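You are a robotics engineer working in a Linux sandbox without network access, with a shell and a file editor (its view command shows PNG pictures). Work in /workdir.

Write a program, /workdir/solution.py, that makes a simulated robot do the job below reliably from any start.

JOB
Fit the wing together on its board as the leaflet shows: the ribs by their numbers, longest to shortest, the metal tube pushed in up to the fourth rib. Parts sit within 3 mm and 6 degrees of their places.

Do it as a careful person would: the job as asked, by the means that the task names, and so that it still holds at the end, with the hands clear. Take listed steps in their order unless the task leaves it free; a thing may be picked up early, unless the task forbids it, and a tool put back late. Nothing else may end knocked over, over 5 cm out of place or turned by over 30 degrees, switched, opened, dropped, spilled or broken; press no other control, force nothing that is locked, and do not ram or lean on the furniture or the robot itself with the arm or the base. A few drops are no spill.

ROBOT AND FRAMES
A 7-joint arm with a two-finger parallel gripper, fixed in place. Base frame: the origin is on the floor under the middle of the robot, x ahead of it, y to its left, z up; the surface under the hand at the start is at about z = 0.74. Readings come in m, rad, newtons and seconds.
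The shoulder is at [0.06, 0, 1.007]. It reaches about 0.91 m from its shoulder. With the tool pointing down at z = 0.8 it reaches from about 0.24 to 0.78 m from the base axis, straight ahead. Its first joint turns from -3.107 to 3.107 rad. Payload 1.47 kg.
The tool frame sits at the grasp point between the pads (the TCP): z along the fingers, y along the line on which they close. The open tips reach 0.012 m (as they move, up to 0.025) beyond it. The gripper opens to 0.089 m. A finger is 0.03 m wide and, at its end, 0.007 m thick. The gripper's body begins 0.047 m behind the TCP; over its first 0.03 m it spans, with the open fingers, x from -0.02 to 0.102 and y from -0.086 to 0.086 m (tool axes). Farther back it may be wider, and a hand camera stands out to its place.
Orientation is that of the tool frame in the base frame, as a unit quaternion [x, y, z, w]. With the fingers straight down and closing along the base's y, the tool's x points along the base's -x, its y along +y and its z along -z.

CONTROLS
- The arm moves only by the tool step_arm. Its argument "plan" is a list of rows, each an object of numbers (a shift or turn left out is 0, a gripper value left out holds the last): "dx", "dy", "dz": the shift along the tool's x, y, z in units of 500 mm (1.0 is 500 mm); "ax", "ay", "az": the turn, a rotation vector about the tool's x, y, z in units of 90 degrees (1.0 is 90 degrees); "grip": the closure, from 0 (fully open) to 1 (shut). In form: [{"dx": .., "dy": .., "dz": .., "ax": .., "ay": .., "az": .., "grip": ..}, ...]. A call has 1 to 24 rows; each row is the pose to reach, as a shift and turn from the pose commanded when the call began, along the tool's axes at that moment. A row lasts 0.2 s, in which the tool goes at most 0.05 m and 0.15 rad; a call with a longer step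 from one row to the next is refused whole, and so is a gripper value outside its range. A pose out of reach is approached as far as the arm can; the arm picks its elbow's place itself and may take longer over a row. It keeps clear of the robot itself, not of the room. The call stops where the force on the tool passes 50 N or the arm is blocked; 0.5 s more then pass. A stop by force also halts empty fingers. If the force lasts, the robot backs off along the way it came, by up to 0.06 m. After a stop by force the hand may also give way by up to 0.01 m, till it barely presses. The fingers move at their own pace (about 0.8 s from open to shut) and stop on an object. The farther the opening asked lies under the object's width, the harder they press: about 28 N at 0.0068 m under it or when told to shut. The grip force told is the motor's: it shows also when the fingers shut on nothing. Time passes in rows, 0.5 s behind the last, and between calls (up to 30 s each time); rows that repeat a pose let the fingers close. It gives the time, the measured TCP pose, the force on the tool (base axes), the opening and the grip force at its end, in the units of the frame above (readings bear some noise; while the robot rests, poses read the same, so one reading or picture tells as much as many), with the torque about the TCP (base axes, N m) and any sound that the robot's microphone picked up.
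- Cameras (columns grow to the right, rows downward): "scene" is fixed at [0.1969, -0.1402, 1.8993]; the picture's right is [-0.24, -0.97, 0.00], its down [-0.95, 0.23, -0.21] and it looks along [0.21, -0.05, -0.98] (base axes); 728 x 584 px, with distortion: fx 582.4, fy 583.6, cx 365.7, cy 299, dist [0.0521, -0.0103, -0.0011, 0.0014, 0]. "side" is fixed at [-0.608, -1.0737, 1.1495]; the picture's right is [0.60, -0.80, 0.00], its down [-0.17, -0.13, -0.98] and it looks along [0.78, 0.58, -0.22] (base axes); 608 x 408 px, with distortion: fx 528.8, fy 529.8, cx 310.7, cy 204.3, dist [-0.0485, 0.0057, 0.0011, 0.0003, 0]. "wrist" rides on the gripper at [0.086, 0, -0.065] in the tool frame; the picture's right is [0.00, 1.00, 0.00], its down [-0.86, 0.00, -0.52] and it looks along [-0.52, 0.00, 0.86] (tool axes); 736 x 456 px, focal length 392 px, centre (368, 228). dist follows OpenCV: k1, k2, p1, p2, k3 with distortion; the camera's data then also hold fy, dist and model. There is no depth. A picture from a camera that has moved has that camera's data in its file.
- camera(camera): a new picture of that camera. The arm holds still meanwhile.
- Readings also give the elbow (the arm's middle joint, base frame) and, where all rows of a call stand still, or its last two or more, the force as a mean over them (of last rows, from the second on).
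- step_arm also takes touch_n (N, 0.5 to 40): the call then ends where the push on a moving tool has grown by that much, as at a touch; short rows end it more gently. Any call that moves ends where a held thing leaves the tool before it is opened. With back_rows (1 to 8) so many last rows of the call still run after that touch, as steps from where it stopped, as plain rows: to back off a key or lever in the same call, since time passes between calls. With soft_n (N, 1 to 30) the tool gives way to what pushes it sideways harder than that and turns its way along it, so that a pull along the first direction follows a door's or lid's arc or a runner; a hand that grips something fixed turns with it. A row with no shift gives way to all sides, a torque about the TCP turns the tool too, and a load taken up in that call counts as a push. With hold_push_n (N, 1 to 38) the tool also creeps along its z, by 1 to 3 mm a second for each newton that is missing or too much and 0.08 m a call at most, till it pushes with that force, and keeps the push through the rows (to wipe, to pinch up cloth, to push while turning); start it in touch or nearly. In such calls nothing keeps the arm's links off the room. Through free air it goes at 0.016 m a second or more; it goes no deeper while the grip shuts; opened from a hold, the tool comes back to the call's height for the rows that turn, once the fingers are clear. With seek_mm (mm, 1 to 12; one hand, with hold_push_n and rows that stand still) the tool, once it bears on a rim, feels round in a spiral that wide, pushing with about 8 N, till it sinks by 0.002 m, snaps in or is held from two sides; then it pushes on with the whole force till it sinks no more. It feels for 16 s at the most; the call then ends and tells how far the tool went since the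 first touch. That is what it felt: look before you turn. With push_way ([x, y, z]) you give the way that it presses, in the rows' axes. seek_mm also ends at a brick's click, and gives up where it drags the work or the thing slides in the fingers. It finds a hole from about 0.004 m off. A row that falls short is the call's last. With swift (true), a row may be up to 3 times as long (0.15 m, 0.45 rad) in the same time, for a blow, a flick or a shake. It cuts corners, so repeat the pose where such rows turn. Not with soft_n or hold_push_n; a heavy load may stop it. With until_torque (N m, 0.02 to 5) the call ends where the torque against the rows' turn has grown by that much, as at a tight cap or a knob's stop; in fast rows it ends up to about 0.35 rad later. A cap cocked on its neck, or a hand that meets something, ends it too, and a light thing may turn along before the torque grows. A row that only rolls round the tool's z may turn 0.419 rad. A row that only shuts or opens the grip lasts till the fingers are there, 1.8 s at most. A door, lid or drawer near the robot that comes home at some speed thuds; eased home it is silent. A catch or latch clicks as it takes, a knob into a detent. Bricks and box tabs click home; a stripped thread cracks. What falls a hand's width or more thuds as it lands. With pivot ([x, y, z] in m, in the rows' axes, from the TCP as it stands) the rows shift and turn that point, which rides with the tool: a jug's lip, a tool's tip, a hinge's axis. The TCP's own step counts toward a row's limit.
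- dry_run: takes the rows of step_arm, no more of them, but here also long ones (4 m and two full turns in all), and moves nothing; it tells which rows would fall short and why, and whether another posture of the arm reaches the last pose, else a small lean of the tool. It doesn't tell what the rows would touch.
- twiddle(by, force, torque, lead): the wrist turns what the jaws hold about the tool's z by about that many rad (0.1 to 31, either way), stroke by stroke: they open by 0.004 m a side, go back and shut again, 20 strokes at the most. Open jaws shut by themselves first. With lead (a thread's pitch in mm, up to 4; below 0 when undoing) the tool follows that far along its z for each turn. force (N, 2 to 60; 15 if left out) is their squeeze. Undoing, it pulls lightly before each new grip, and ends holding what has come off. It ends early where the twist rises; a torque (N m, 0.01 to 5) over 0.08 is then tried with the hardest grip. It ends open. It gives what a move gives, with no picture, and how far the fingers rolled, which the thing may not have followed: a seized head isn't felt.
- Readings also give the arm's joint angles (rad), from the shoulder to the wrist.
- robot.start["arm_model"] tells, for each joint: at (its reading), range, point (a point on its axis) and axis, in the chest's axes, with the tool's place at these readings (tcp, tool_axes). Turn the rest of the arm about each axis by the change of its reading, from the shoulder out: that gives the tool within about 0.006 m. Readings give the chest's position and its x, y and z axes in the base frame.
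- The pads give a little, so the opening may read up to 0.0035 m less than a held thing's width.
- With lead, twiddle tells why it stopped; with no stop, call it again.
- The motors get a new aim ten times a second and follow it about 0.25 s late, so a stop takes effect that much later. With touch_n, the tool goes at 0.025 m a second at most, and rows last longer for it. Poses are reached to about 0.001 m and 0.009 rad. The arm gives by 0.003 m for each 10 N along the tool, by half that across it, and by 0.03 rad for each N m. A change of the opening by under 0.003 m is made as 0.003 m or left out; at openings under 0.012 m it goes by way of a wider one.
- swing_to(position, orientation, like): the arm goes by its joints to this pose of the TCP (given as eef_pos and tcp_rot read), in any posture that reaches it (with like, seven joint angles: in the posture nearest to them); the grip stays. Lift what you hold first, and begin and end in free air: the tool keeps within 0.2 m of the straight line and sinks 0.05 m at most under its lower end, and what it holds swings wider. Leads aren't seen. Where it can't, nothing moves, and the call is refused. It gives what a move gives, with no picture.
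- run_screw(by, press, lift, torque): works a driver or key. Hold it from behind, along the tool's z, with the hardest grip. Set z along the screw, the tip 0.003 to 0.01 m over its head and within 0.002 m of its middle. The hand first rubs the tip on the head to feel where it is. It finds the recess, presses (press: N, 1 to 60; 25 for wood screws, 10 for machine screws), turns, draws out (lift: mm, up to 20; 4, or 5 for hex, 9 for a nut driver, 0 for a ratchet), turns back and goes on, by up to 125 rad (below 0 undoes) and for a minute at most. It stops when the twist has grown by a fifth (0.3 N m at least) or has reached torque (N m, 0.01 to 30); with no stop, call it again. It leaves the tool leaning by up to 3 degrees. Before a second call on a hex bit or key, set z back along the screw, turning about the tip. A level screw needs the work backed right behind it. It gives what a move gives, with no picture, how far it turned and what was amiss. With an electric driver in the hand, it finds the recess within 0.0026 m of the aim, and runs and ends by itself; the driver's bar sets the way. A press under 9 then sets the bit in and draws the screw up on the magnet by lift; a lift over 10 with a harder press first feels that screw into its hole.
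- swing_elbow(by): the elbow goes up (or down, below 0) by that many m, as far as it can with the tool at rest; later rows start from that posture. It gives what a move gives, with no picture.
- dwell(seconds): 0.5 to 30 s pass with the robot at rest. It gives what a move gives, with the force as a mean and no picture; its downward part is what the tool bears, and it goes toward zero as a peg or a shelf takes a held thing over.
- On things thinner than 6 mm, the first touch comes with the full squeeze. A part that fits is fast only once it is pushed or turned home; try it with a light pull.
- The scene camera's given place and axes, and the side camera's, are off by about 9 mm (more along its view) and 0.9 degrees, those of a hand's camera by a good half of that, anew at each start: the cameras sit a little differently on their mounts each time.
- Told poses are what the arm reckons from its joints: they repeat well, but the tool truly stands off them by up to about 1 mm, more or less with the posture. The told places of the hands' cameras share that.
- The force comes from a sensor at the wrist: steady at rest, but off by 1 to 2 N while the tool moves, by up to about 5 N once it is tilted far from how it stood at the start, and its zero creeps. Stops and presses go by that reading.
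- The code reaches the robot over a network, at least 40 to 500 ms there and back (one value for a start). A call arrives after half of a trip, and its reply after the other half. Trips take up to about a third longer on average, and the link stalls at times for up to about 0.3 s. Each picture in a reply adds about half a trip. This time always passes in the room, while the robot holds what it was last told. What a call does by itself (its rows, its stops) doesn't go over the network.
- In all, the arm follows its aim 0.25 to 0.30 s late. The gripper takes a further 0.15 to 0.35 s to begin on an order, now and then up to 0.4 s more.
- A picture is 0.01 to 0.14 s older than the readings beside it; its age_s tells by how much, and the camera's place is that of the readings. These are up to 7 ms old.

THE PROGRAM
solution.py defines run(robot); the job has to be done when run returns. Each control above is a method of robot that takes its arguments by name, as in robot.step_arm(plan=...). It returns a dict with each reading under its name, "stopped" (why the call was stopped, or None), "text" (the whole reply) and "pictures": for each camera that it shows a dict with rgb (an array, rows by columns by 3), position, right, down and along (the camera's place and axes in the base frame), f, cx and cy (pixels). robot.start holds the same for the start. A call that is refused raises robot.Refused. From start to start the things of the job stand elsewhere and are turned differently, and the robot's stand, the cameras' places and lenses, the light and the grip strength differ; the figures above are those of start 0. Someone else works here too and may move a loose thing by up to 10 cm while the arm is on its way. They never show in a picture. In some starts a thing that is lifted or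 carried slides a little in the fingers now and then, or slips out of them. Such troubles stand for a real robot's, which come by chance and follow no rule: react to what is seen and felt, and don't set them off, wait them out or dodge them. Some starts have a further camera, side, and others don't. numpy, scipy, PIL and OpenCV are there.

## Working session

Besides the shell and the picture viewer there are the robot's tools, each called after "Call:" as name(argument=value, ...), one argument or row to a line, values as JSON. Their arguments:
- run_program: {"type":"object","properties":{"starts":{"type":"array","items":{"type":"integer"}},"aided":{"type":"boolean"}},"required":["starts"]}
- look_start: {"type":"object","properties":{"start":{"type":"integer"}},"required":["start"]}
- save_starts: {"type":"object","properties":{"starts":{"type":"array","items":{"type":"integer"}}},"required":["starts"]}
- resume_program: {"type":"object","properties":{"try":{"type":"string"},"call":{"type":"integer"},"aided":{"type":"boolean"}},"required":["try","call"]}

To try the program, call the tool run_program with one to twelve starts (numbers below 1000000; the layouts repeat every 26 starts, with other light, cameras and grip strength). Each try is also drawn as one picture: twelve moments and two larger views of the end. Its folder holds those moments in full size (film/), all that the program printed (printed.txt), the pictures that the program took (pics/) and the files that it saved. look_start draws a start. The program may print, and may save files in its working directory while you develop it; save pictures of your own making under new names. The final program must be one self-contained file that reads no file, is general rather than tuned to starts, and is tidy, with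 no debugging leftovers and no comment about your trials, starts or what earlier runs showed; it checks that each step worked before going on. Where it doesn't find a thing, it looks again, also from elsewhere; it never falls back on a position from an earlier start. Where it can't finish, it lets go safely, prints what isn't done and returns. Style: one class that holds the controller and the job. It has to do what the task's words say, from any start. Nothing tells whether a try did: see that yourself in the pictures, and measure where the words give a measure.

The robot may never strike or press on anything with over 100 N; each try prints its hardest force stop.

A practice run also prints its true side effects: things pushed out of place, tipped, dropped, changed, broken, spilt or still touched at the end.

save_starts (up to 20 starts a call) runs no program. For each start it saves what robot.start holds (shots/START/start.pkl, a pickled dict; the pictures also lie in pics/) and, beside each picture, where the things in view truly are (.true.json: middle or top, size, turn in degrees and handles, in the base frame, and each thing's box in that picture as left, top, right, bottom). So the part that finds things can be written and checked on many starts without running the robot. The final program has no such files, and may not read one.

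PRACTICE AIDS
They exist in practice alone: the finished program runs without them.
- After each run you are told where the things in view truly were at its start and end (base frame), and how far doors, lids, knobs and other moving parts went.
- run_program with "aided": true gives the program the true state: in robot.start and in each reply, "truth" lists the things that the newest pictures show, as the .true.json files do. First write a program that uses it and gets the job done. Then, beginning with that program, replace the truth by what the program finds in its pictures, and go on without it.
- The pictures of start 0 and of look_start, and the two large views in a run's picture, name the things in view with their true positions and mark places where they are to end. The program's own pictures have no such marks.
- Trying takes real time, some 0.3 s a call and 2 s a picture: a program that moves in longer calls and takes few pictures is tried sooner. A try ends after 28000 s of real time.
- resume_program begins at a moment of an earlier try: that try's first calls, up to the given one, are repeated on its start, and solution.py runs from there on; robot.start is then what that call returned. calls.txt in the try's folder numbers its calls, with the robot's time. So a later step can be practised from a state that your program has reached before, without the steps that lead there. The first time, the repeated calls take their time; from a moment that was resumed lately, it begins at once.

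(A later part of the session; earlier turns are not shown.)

```bash
cd /workdir; cat build.sh; cat src/d_robot.py
```

```text
cd /workdir && cat src/a_geometry.py src/b_vision.py src/c_find.py src/d_robot.py src/x_dev.py > solution.py && python -m pyflakes solution.py 2>/dev/null; python -c "import ast;ast.parse(open('/workdir/solution.py').read())"


# ---------------------------------------------------------------- the job

def require(condition, trouble):
    if not condition:
        raise RuntimeError(trouble)


class WingBuilder:
    """Moves the arm, looks through the hand's camera and fits the parts."""

    def __init__(self, robot):
        self.robot = robot
        self.reply = robot.start
        self.aim = self.measured()
        self.parts = make_parts()
        self.blocks = jig_blocks(self.parts)
        self.jig = joined(self.blocks)
        self.lines = plan_lines()
        self.sheet = prism([(-210, -117.5), (210, -117.5), (210, 117.5), (-210, 117.5)], 2, -0.01, 0, 5)
        self.slab = moved(prism(box_outline(235, 20), 0, -210, 210, 50), pose(z=-20))
        self.gains = None           # white balance
        self.mount = np.eye(4)      # the camera's true pose, seen from its told pose
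        self.board = None           # the board's latest pose
        self.bench = None           # the board's first pose, round which things are laid out
        self.rest_z = REST_Z        # height of the strips' rest, as the arm reckons it
        self.held = None            # pose of the part in the fingers, in the tool's frame

    # ------------------------------------------------------------ the arm

    def measured(self):
        matrix = np.eye(4)
        matrix[:3, :3] = Rotation.from_quat(self.reply['tcp_rot']).as_matrix()
        matrix[:3, 3] = np.array(self.reply['eef_pos']) * 1000
        return matrix

    def opening(self):
        return self.reply['opening'] * 1000

    def follow(self, poses, opening=None, **options):
        """Runs through the poses, one a row; returns whether the last was reached."""
        for first in range(0, len(poses), 24):
            batch = poses[first:first + 24]
            rows = []
            for target in batch:
                step = untwist(inverse(self.aim) @ target) / ([500] * 3 + [500 * np.pi] * 3)
                rows.append(dict(zip(('dx', 'dy', 'dz', 'ax', 'ay', 'az'), map(float, step))))
                if opening is not None:
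                    rows[-1]['grip'] = float(np.clip(1 - opening / FULL_OPENING, 0, 1))
            self.reply = self.robot.step_arm(plan=rows, **options)
            self.trace(batch[-1], options)  #DEV
            here = self.measured()
            if 'lies on the row' in self.reply['text']:
                self.aim = nearest_on_path([self.aim] + batch, here[:3, 3])
                return False
            if self.reply['stopped'] or 'out of reach' in self.reply['text']:
                self.aim = here
                return False
            self.aim = batch[-1]
        return True

    def move(self, *targets, opening=None, stride=45.0, **options):
        return self.follow(trail(self.aim, targets, stride), opening, **options)

    def set_opening(self, opening):
        self.follow([self.aim], opening)

    def swing(self, target):
        """Goes by the joints into the elbow-up posture, which also makes the commanded pose known exactly."""
        bearing = bearing_of(target[:3, 3])
        like = [bearing, -0.2, 0, 2.0, 0, 1.3, wrap(bearing - heading_of(target))]
        try:
            self.reply = self.robot.swing_to(position=list(target[:3, 3] / 1000), like=list(map(float, like)),
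                                             orientation=list(Rotation.from_matrix(target[:3, :3]).as_quat()))
        except self.robot.Refused as error:
            self.note('swing refused', error)  #DEV
            return False
        self.trace(target, 'swing')  #DEV
        self.aim = self.measured() if self.reply['stopped'] else target
        return not self.reply['stopped']

    def hazard(self, tool, load=()):
        """A cost for a pose that strains the arm or brings hand or load near the leaflet or the arm's foot."""
        points = apply(tool, np.vstack([HAND, *load]))
        depth = 130 - np.linalg.norm(points[:, :2] - SHOULDER[:2], axis=1).min()
        if self.bench is not None:
            u, v, z = apply(inverse(self.bench), points).T
            depth = max(depth, np.min([270 - abs(u), v - 220 - 0.25 * z, 260 - z], 0).max())
        return 3 * strain(tool) + max(0.0, depth) / 3

    def easiest(self, options):
        """Of pairs of a cost and a pose, the pose for which cost and hazard are least."""
        return min(options, key=lambda option: option[0] + self.hazard(option[1]))[1]

    def route(self, target, height, load=()):
        """Poses up to a height and across to above the target, drawn back from the leaflet where need be."""
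        start, end = (raised(tool, max(0.0, height - tool[2, 3])) for tool in (self.aim, target))
        back = np.zeros(3) if self.bench is None else -self.bench[:3, 1]
        options = []
        for first, second in product((0, 70, 140), repeat=2):
            poses = trail(self.aim, [start, shifted(start, first * back), shifted(end, second * back), end], 45)
            options.append(((first + second) / 70 + sum(self.hazard(tool, load) for tool in poses), poses))
        return min(options, key=lambda option: option[0])[1]

    def travel(self, target, opening=None):
        """Brings the empty hand to a pose; returns whether it got there."""
        if self.aim[2, 3] < 830:
            self.move(raised(self.aim, 835 - self.aim[2, 3]))
        poses = self.route(target, CRUISE_Z)
        if not self.follow(poses, opening) and self.reply['stopped']:
            self.move(raised(self.aim, 40))
        if np.linalg.norm(self.aim[:3, 3] - poses[-1][:3, 3]) < 150:
            self.swing(poses[-1])
        return self.aim is target or self.move(target)

    # ------------------------------------------------------------ the camera

    def view_of(self, picture):
        if self.gains is None:
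            self.gains = white_balance(picture['rgb'])
        gains = np.ones(3, np.float32) if self.gains is None else self.gains
        view = make_view(picture, self.measured()[:3, 3], self.opening(), gains)
        view.camera = view.camera @ self.mount
        view.seen = inverse(view.camera)
        view.free = view.board = view.clear = unhidden(view, self.mount)
        if self.board is not None:
            view.board = paint(view, self.sheet, view.seen @ self.board)
            slab, margin = paint(view, self.slab, view.seen @ self.board), np.ones((5, 5), np.uint8)
            view.clear = view.free & (cv2.dilate(slab, margin) <= cv2.erode(view.board, margin))
        return view

    def photo(self):
        self.reply = self.robot.dwell(seconds=0.5)
        picture = self.robot.camera(camera='wrist')['pictures']['wrist']
        self.keep(picture)  #DEV
        return self.view_of(picture)

    def look(self, tool, opening=FULL_OPENING):
        self.travel(tool, opening)
        return self.photo()

    def look_down(self, point, distance):
        """A view of a point from above."""
        return self.look(self.easiest([
            (2 * abs(lean - CAMERA_TILT) + abs(turn), viewpoint(point, distance, bearing_of(point) + turn, lean))
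            for lean in (0.2, 0.35, CAMERA_TILT, 0.7, 0.9) for turn in (0, 0.4, -0.4)]))

    def look_across(self, part, place):
        """A view of a strip's whole length, from the side."""
        middle, distance = apply(place, (0, 0, part.height / 2)), 150 + part.length / 4
        return self.look(self.easiest([
            (cost + 0.2 * abs(wrap(heading - heading_of(self.aim))), viewpoint(middle, distance, heading, lean))
            for heading in heading_of(place) + np.array([0.5, -0.5]) * np.pi
            for cost, lean in ((0, -0.1), (0.3, 0.05), (0.8, 0.2), (1.5, 1.05))]))

    # ------------------------------------------------------------ the board

    def board_marks(self, view, relation, reach):
        marks = line_marks(view, self.lines, relation, reach), outline_marks(view, self.jig, 'block', relation, reach)
        return [np.vstack(pair) for pair in zip(*marks)]

    def spot_board(self):
        """The board's rough pose and a view of it; looks round the table if it is not in sight."""
        view = self.photo()
        for bearing in (None, 0.35, -0.3, 0.9, -0.9, 0.0, 1.5, -1.5):
            if bearing is not None:
                point = apply(pose(*SHOULDER[:2], BOARD_Z, bearing), (400, 0, 0))
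                view = self.look(viewpoint(point, 420, bearing, 0.3))
            rough = match_blocks(view, self.blocks)
            if rough is not None:
                view = self.look(viewpoint(rough[:3, 3], 330, heading_of(rough) + np.pi / 2, 0.3))
                rough = match_blocks(view, self.blocks)
            if rough is not None:
                return rough, view
        raise RuntimeError('the board is nowhere to be seen')

    def calibrate(self):
        """Finds the board and, from several views of it, how the camera sits on the hand."""
        rough, view = self.spot_board()
        if self.bench is None:
            self.bench = rough
        views = [view]
        for u, distance, turn, lean in ((-90, 190, 1, 0), (-110, 170, 0, 0), (110, 170, 0, 0), (90, 170, 1, 0.1),
                                        (120, 190, 2, 0), (-100, 170, 2, 0)):
            tool = viewpoint(apply(rough, (u, 0, 0)), distance, heading_of(rough) + turn * np.pi / 2, lean)
            views.append(self.look(tool))

        def board_at(values):
            return rough @ twist([*values[6:9], 0, 0, values[9]])

        values, count = adjust(views, lambda x: [inverse(view.camera @ twist(x[:6])) @ board_at(x) for view in views],
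                               self.board_marks, [10, 10, 10, 15, 15, 15, 10, 10, 0.3, 20], (30, 20, 12, 6, 3, 2))
        self.note('calibrated', values.round(2), count)  #DEV
        require(count > (1000 if self.parts[0].fitted else 2500), 'the views of the board do not agree')
        self.mount, self.board = self.mount @ twist(values[:6]), board_at(values)

    def board_in(self, view):
        """The board's pose as this view shows it, free of the arm's own errors."""
        values, count = adjust([view], lambda x: [view.seen @ self.board @ twist(x)], self.board_marks,
                               [1, 1, 0.2, 0.5, 0.5, 2], (6, 3, 2))
        board = self.board @ twist(values)
        count += len(outline_marks(view, self.sheet, 'sheet', view.seen @ board, 2)[0])
        self.note('board', values.round(2), count)  #DEV
        if count < (8 if self.parts[-3].fitted else 30):
            self.board = None
            raise RuntimeError('the board is not where it was')
        return board

    # ------------------------------------------------------------ finding the parts

    def locate(self, part):
        """Looks over the table until the part is found; returns the posture in which it lies."""
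        side = -1 if part.kind in ('rib', 'tip') else 1
        points = [apply(self.bench, (side * u, v, -20))
                  for u, v in ((425, 20), (0, 60), (-425, 20), (620, 160), (560, -140), (380, 260), (-600, 120))]
        if part.last_seen is not None:
            points.insert(0, np.r_[part.last_seen, TABLE_Z])
        for point in points:
            wide = self.look_down(point, 430)
            if part.kind == 'rib':
                self.survey_rack(wide)
            if part.pose is not None:
                return part
            found = (self.survey if part.last_seen is None and part.kind != 'rib' else self.search)(part, wide)
            if found:
                return found
        raise RuntimeError('it is nowhere to be seen')

    def surfaces(self, place):
        """The heights at which a part may lie at this place."""
        u, v, _ = apply(inverse(self.board), place[:3, 3])
        return [BOARD_Z] if abs(u) < 210 and abs(v) < 118 else [self.rest_z, self.rest_z + TABLE_Z - REST_Z]

    def guess(self, part, postures, wide):
        """Rough poses of the things in a wide view that may be the part, the likeliest first."""
        length, width = (104, 24) if part.kind == 'tip' else (part.length, 22 if part.width > 20 else min(part.width, 6))
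        layer, guesses = materials(wide)['rib' if len(postures) > 1 and part.kind == 'spar' else part.kind], []
        bars = [bar for bar in find_bars(wide, layer, length, width, 756, 0.35) if not any(
            other.fitted and overlap(bar, self.board @ other.place, other.length, 14) for other in self.parts)]
        for bar in bars[:8]:
            scores = []
            for posture in postures:
                place, _ = fit(posture, raised(bar, -3 - posture.height / 2), [wide], [6, 4, 3, 0.1, 15, 20])
                score = likeness(wide, layer, posture.shape, place)
                scores.append(score + (score > 0.4 and right_wood(posture, wide, place)))
            if max(scores) > 0.4:
                guesses.append((max(scores), bar))
        self.note('guesses', [(round(float(score), 2), bar[:2, 3].round()) for score, bar in guesses])  #DEV
        return [bar for _, bar in sorted(guesses, key=lambda guess: -guess[0])]

    def close_look(self, part, bar):
        return self.look_down(bar[:3, 3], 220) if part.kind == 'tip' else self.look_across(part, raised(bar, -7))

    def survey(self, part, wide):
        """Looks closely at each thing that may be the part, lying as it was laid out; returns it, or None."""
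        for bar in self.guess(part, [part], wide):
            close, surfaces = self.close_look(part, bar), self.surfaces(bar)
            place = measure(part, bar, [wide, close], surfaces[-1:] if part.kind == 'tip' else surfaces)
            score = likeness(close, materials(close)['rib' if part.kind == 'edge' else part.kind], part.shape, place)
            self.note('measured', part.name, 0, show(place), round(score, 2), right_wood(part, close, place))  #DEV
            if score > {'edge': 0.72, 'carbon': 0.4}.get(part.kind, 0.5) and right_wood(part, close, place):
                part.pose = upright(part, place)
                if part.kind == 'edge' and abs(place[2, 3] - REST_Z) < 5 and part.pose[2, 0] == 0:
                    self.rest_z = place[2, 3]
                return part
        return None

    def search(self, part, wide):
        """As survey, for a part that may lie anyhow; returns the posture in which it is found, or None."""
        alike = [other for other in self.parts if not other.fitted and other.pose is None
                 and (other.kind == part.kind or {other.kind, part.kind} == {'spar', 'edge'})]
        for bar in self.guess(part, [part, *part.fallen], wide):
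            close, surfaces = self.close_look(part, bar), self.surfaces(bar)
            above = self.look_down(bar[:3, 3], 250)
            found, place, share = identify(alike, bar, [above, close], surfaces + [surfaces[0] + 14])
            self.note('identified', found.name, round(np.degrees(found.roll)), show(place), round(share, 2))  #DEV
            if found.name == part.name and share > 0.35:
                found.pose = upright(found, place)
                found.blocked += crowded_spots(above, found, found.pose)
                return found
        return None

    def survey_rack(self, wide):
        """Finds the rack in a wide view and reads which rib stands where."""
        ribs = [part for part in self.parts if part.kind == 'rib']
        for rack in find_bars(wide, materials(wide)['rib'], 212, 100, RACK_Z, 0.6)[:2]:
            if np.cos(heading_of(rack) + np.pi / 2 - bearing_of(rack[:3, 3])) < 0:
                rack = rack @ pose(yaw=np.pi)
            views = [self.look(self.easiest([
                (2 * abs(lean - CAMERA_TILT), viewpoint(apply(rack, (x, -40, 0)), 260, heading_of(rack) + np.pi / 2, lean))
                for lean in (0.35, CAMERA_TILT, 0.7)])) for x in (-30, 30)]
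            for rib, place in read_rack(views, rack, ribs):
                self.note('in rack', rib.name, show(place))  #DEV
                if not rib.fitted:
                    rib.pose = place

    # ------------------------------------------------------------ taking a part

    def plan_grip(self, part):
        """The tool's pose in the part's frame, and its pose for taking it, that are easiest at both ends."""
        on_table = part.pose[2, 3] < RACK_Z - 1.5 and part.kind != 'rib'
        rolls = (0, 0.05, 0.1) + ((0.2, 0.3) if on_table or part.kind == 'tube' else ())
        if part.width > 20:
            rolls = (0,)
        leans = (0, 0.17, 0.35, 0.5, 0.65) if part.kind == 'rib' else (0, 0.17, -0.15, 0.35, -0.3)
        ways = (0, np.pi) if part.kind in ('carbon', 'tube') else (0,)
        target, options = self.board @ part.place, []
        for spot, turn, lean in product(part.spots, (0, np.pi), leans):
            corner = 15 * abs(np.sin(lean))
            tips = max(part.tips, corner - 3) if part.kind == 'tube' else part.tips + corner - (corner > 5) * (part.tips > 3) * 2
            grip = hand((spot, 0, tips), turn, lean) @ pose(z=-fingertip(part.width))
            cost = abs(spot - part.spots[0]) / 150 + 4 * abs(lean) + (lean < 0) + self.hazard(target @ grip)
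            cost += 1.5 * (part.kind == 'rib' and turn > 0) + 0.5 * (40 < abs(spot) < 86 and not on_table)
            for way, roll, sign in product(ways, rolls, (1, -1)):
                place = part.pose @ pose(yaw=way)
                tool = place @ pose(z=max(tips, 0) + 3 * roll) @ pose(roll=sign * roll) @ pose(z=-max(tips, 0)) @ grip
                near = sum(np.linalg.norm(tool[:2, 3] - point) < 20 for point in part.blocked)
                options.append((cost + 12 * roll + 3 * near + self.hazard(tool), grip, tool, place))
        cost, grip, tool, part.pose = min(options, key=lambda option: option[0])
        self.note('grip', round(cost, 2), show(grip), show(tool))  #DEV
        return grip, inverse(part.pose) @ tool

    def holding(self, part):
        return self.reply['grasp_force'] > 10 and -3 < self.opening() - part.width < 1.5

    def pick(self, part):
        """Checks the part's pose from just above it, grips it and lifts it."""
        grip, reach = self.plan_grip(part)
        point = apply(part.pose, (0 if part.kind == 'rib' else grip[0, 3], 0, part.height))
        view = self.look(aimed(part.pose @ reach, point, 160), part.width + 10)
        ends = 3 if part.kind in ('rib', 'tip') else 0.01
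        place, count = fit(part, part.pose, [view], [ends, 3, ends / 2, 0.01, 0.01, 20])
        self.note('hover', untwist(inverse(part.pose) @ place).round(1), count, round(likeness(view, materials(view)['rib' if part.kind == 'edge' else part.kind], part.shape, place), 2))  #DEV
        part.pose = None
        require(count >= 15, 'it is no longer where it was seen')
        tool = place @ reach
        require(self.move(raised(tool, 28)), 'the hand did not get to it')
        self.move(tool, stride=4, touch_n=5)
        short = self.measured()[2, 3] - tool[2, 3]
        if short < 3:
            self.set_opening(0)
        if short >= 3 or not self.holding(part):
            part.blocked.append(tool[:2, 3])
            raise RuntimeError('the fingers did not get round it')
        slip = untwist(reach @ inverse(self.measured()) @ place)
        self.held = inverse(grip) @ twist(slip * [1, 0, 1, 0, 1, 0])
        self.move(raised(self.aim, 30), stride=8)
        require(self.holding(part), 'it slipped out of the fingers')

    def stand_up(self, fallen, part):
        """Points the hand upward and lets a fallen part tip over onto the lower pad; returns the posture then held."""
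        if abs(inverse(self.held)[0, 3] - fallen.spots[0]) > 12:
            return fallen
        side, bearing = np.sign(fallen.roll), bearing_of(self.board[:3, 3])
        start = pose(*SHOULDER[:2], 880, bearing) @ pose(280, yaw=side * np.pi / 2)
        self.carry(fallen, start)
        tilt = np.pi / 2 + np.arctan2(fallen.height, fallen.width) + 0.25
        arc = [start @ pose(z=272, roll=-side * angle) @ pose(z=-272) @ inverse(self.held)
               for angle in np.linspace(0, tilt, 21)]
        require(self.follow(arc[1:]), 'it could not be stood up')
        self.photo()  #DEV
        self.set_opening(np.hypot(fallen.width, fallen.height) + 3)
        self.reply = self.robot.dwell(seconds=0.5)
        self.photo()  #DEV
        self.set_opening(0)
        self.photo()  #DEV
        self.follow(arc[-2::-1])
        if not self.holding(part):
            return fallen
        self.held = self.held @ pose(z=fallen.height)
        return part

    # ------------------------------------------------------------ fitting a part

    def carry(self, part, place):
        """Brings the part that is held to a pose."""
        tool = place @ inverse(self.held)
        load = [apply(self.held, np.outer(np.linspace(-0.5, 0.5, 7), (part.length, 0, 0)))]
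        height = (835 if part.length > 300 else 805) + tool[2, 3] - place[2, 3]
        poses = self.route(tool, height, load)
        arrived = self.follow(poses + path(poses[-1], tool, 20))
        require(self.holding(part), 'it slipped out of the fingers')
        require(arrived, 'the hand did not get to the board')

    def sight(self, part):
        """Measures the board and the held part in one picture; returns the tool's pose that fits the part."""
        view = self.photo()
        require(self.holding(part), 'it slipped out of the fingers')
        board = self.board_in(view)
        ends = 2 if part.kind in ('rib', 'tip') else 0.01
        place, count = fit(part, view.tool @ self.held, [view], [ends, 0.5, 0.01, 0.01, 0.01, 3])
        self.note('in hand', untwist(inverse(view.tool @ self.held) @ place).round(2), count)  #DEV
        self.held = inverse(view.tool) @ place
        return board @ part.place @ inverse(self.held)

    def lower(self, tool, start):
        """Goes down from above a pose until something is touched; returns by how much the hand stays above it."""
        self.move(raised(tool, start), stride=10)
        self.move(raised(tool, -3), stride=1.5, touch_n=5)
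        self.note('lowered', untwist(inverse(tool) @ self.measured()).round(1))  #DEV
        return self.measured()[2, 3] - tool[2, 3]

    def seat(self, part, feel):
        """Sets the held part into its place; with feel, tries along its length where it stays high."""
        self.carry(part, raised(self.board @ part.place, 24))
        tool = self.sight(part)
        along = (self.board @ part.place)[:3, 0]
        enough = {'carbon': 6, 'tip': 12.5}.get(part.kind, 1.6 + max(0, -part.tips))
        heights, start = {}, 17
        for shift in (0, 1, -1, 2.2, -2.2, 3.5, -3.5):
            heights[shift] = self.lower(shifted(tool, shift * along), start)
            require(self.holding(part), 'it slipped out of the fingers')
            if heights[shift] < enough or not feel:
                break
            start = heights[shift] + 3
            self.move(raised(self.aim, 3))
        else:
            self.lower(shifted(tool, min(heights, key=lambda shift: heights[shift] + 0.2 * abs(shift)) * along), start)
        self.let_go()

    def let_go(self):
        self.set_opening(np.clip(self.opening() + 8, 12, FULL_OPENING))
        self.held = None
        self.move(raised(self.aim, 45), stride=12)

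    def press(self, part, point):
        """Pushes the part down with the shut fingers; returns by how much its top then stands too high."""
        top = self.board @ part.place @ pose(*point)
        tool = self.easiest([(0.1 * abs(wrap(heading_of(top) + turn - heading_of(self.aim))),
                              top @ hand((0, 0, fingertip(0)), turn)) for turn in (0, np.pi)])
        self.follow(self.route(raised(tool, 30), tool[2, 3] + 30), 0)
        self.set_opening(0)
        self.move(raised(tool, 15))
        self.move(raised(tool, -3), stride=1.5, touch_n=8)
        height = self.measured()[2, 3] - tool[2, 3]
        self.note('pressed', round(height, 1))  #DEV
        self.move(raised(tool, 45), stride=12)
        return height

    def insert(self, part):
        """Feeds the held tube through the ribs' holes, and pushes it home with the shut fingers."""
        def tool_at(back, side=0.0, up=0.0):
            return self.board @ part.place @ pose(-back, side, up) @ inverse(self.held)

        self.carry(part, self.board @ part.place @ pose(-140, 0, 15))
        self.photo()  #DEV
        self.move(tool_at(140), stride=6)
        for side, up in ((0, 0), (0, 1.2), (0, -1.2), (1.2, 0), (-1.2, 0), (0, 2.4), (0, -2.4), (0, 3.6), (0, -3.6)):
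            self.move(tool_at(138, side, up))
            through = self.move(tool_at(34, side, up), stride=2, touch_n=4)
            self.note('poked', side, up, apply(inverse(self.board @ part.place), (self.measured() @ self.held)[:3, 3]).round(1))  #DEV
            require(self.holding(part), 'it slipped out of the fingers')
            if through:
                break
            self.move(tool_at(140, side, up), stride=5)
        require(through, 'it does not go through the holes')
        self.let_go()
        end = self.board @ part.place @ pose(-part.length / 2 - 15, 0, -3)
        tool = self.easiest([(0.1 * abs(wrap(heading_of(end) + turn - heading_of(self.aim))),
                              end @ hand((0, 0, fingertip(0)), turn)) for turn in (0, np.pi)])
        along = end[:3, 0]
        self.move(raised(shifted(tool, -48 * along), 30), opening=0)
        self.set_opening(0)
        self.move(shifted(tool, -48 * along), stride=4, touch_n=4)
        self.move(shifted(tool, 5 * along), stride=1.5, touch_n=4)
        short = (tool[:3, 3] - self.measured()[:3, 3]) @ along
        self.note('pushed', round(short, 1))  #DEV
        self.move(shifted(self.aim, -6 * along))
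        self.move(raised(self.aim, 50), stride=12)
        return abs(short) < 2.5

    def inspect(self, part):
        """Whether a picture shows the part in its place."""
        home = self.board @ part.place
        if part.length > 300:
            view = self.look_across(part, home)
        elif part.kind == 'rib':
            view = self.look(self.easiest([(0.5 * turn, viewpoint(apply(home, (0, -70, 10)), 170, heading_of(home) + turn, 0.1))
                                           for turn in (0, np.pi)]))
        else:
            view = self.look_down(home[:3, 3], 200)
        home = self.board_in(view) @ part.place
        layer = materials(view)['rib' if part.kind == 'edge' else part.kind]
        if part.kind == 'tip':
            guesses, spreads = [home], [3, 3, 1, 0.01, 0.01, 20]
        elif part.kind == 'carbon':
            slides = [home @ pose(x) for x in range(-96, 97, 4)]
            guesses, spreads = [max(slides, key=lambda at: cover(view, layer, part.shape, at))], [3, 0.3, 3, 0.01, 20, 3]
        else:
            guesses, spreads = [home, home @ pose(yaw=np.pi)][:1 + (part.kind == 'spar')], [0.05, 0.3, 3, 0.01, 20, 3]
        place, count = max((fit(part, guess, [view], spreads) for guess in guesses), key=lambda option: option[1])
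        error = np.linalg.norm(apply(place, part.body.corners) - apply(home, part.body.corners), axis=1).max()
        self.note('inspected', part.name, untwist(inverse(home) @ place).round(1), count, round(error, 1), round(likeness(view, layer, part.shape, place), 2))  #DEV
        return count > 40 and error < 2.2

    def install(self, part):
        """One attempt at a part, from finding it to checking it in its place."""
        found = self.locate(part) if part.pose is None else part
        self.pick(found)
        if part.kind == 'tube':
            require(self.insert(part), 'it did not go home')
            return
        held = part if found is part else self.stand_up(found, part)
        self.seat(held, feel=found is part)
        require(held is part, 'it still lies on its side')
        if part.kind == 'tip':
            self.press(part, (8, -3, part.height))
        require(self.inspect(part), 'it does not sit in its place')

    # ------------------------------------------------------------ the whole job

    def free_hand(self):
        """Lets go after a trouble; a part that is still held is first set down."""
        if self.held is not None and self.reply['grasp_force'] > 10 and self.opening() > 2:
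            self.move(raised(self.aim, TABLE_Z + 20 - self.aim[2, 3]), stride=3, touch_n=4)
        self.let_go()

    def work(self):
        try:
            for part in self.parts:
                for _ in range(ATTEMPTS):
                    self.note('=====', part.name)  #DEV
                    try:
                        if self.board is None:
                            self.calibrate()
                        self.install(part)
                        part.fitted = True
                        break
                    except RuntimeError as trouble:
                        print(f'{part.name}: {trouble}')
                        self.trouble(part, trouble)  #DEV
                        part.last_seen = self.aim[:2, 3]
                        self.free_hand()
                require(part.fitted, f'the {part.name} could not be fitted')
        except (RuntimeError, self.robot.Refused) as trouble:
            print(f'Stopped: {trouble}.')
        self.move(raised(self.aim, max(0.0, 950 - self.aim[2, 3])), opening=FULL_OPENING)
        missing = [part.name for part in self.parts if not part.fitted]
        print('Not done: ' + ', '.join(missing) if missing else 'The wing is assembled.')
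```

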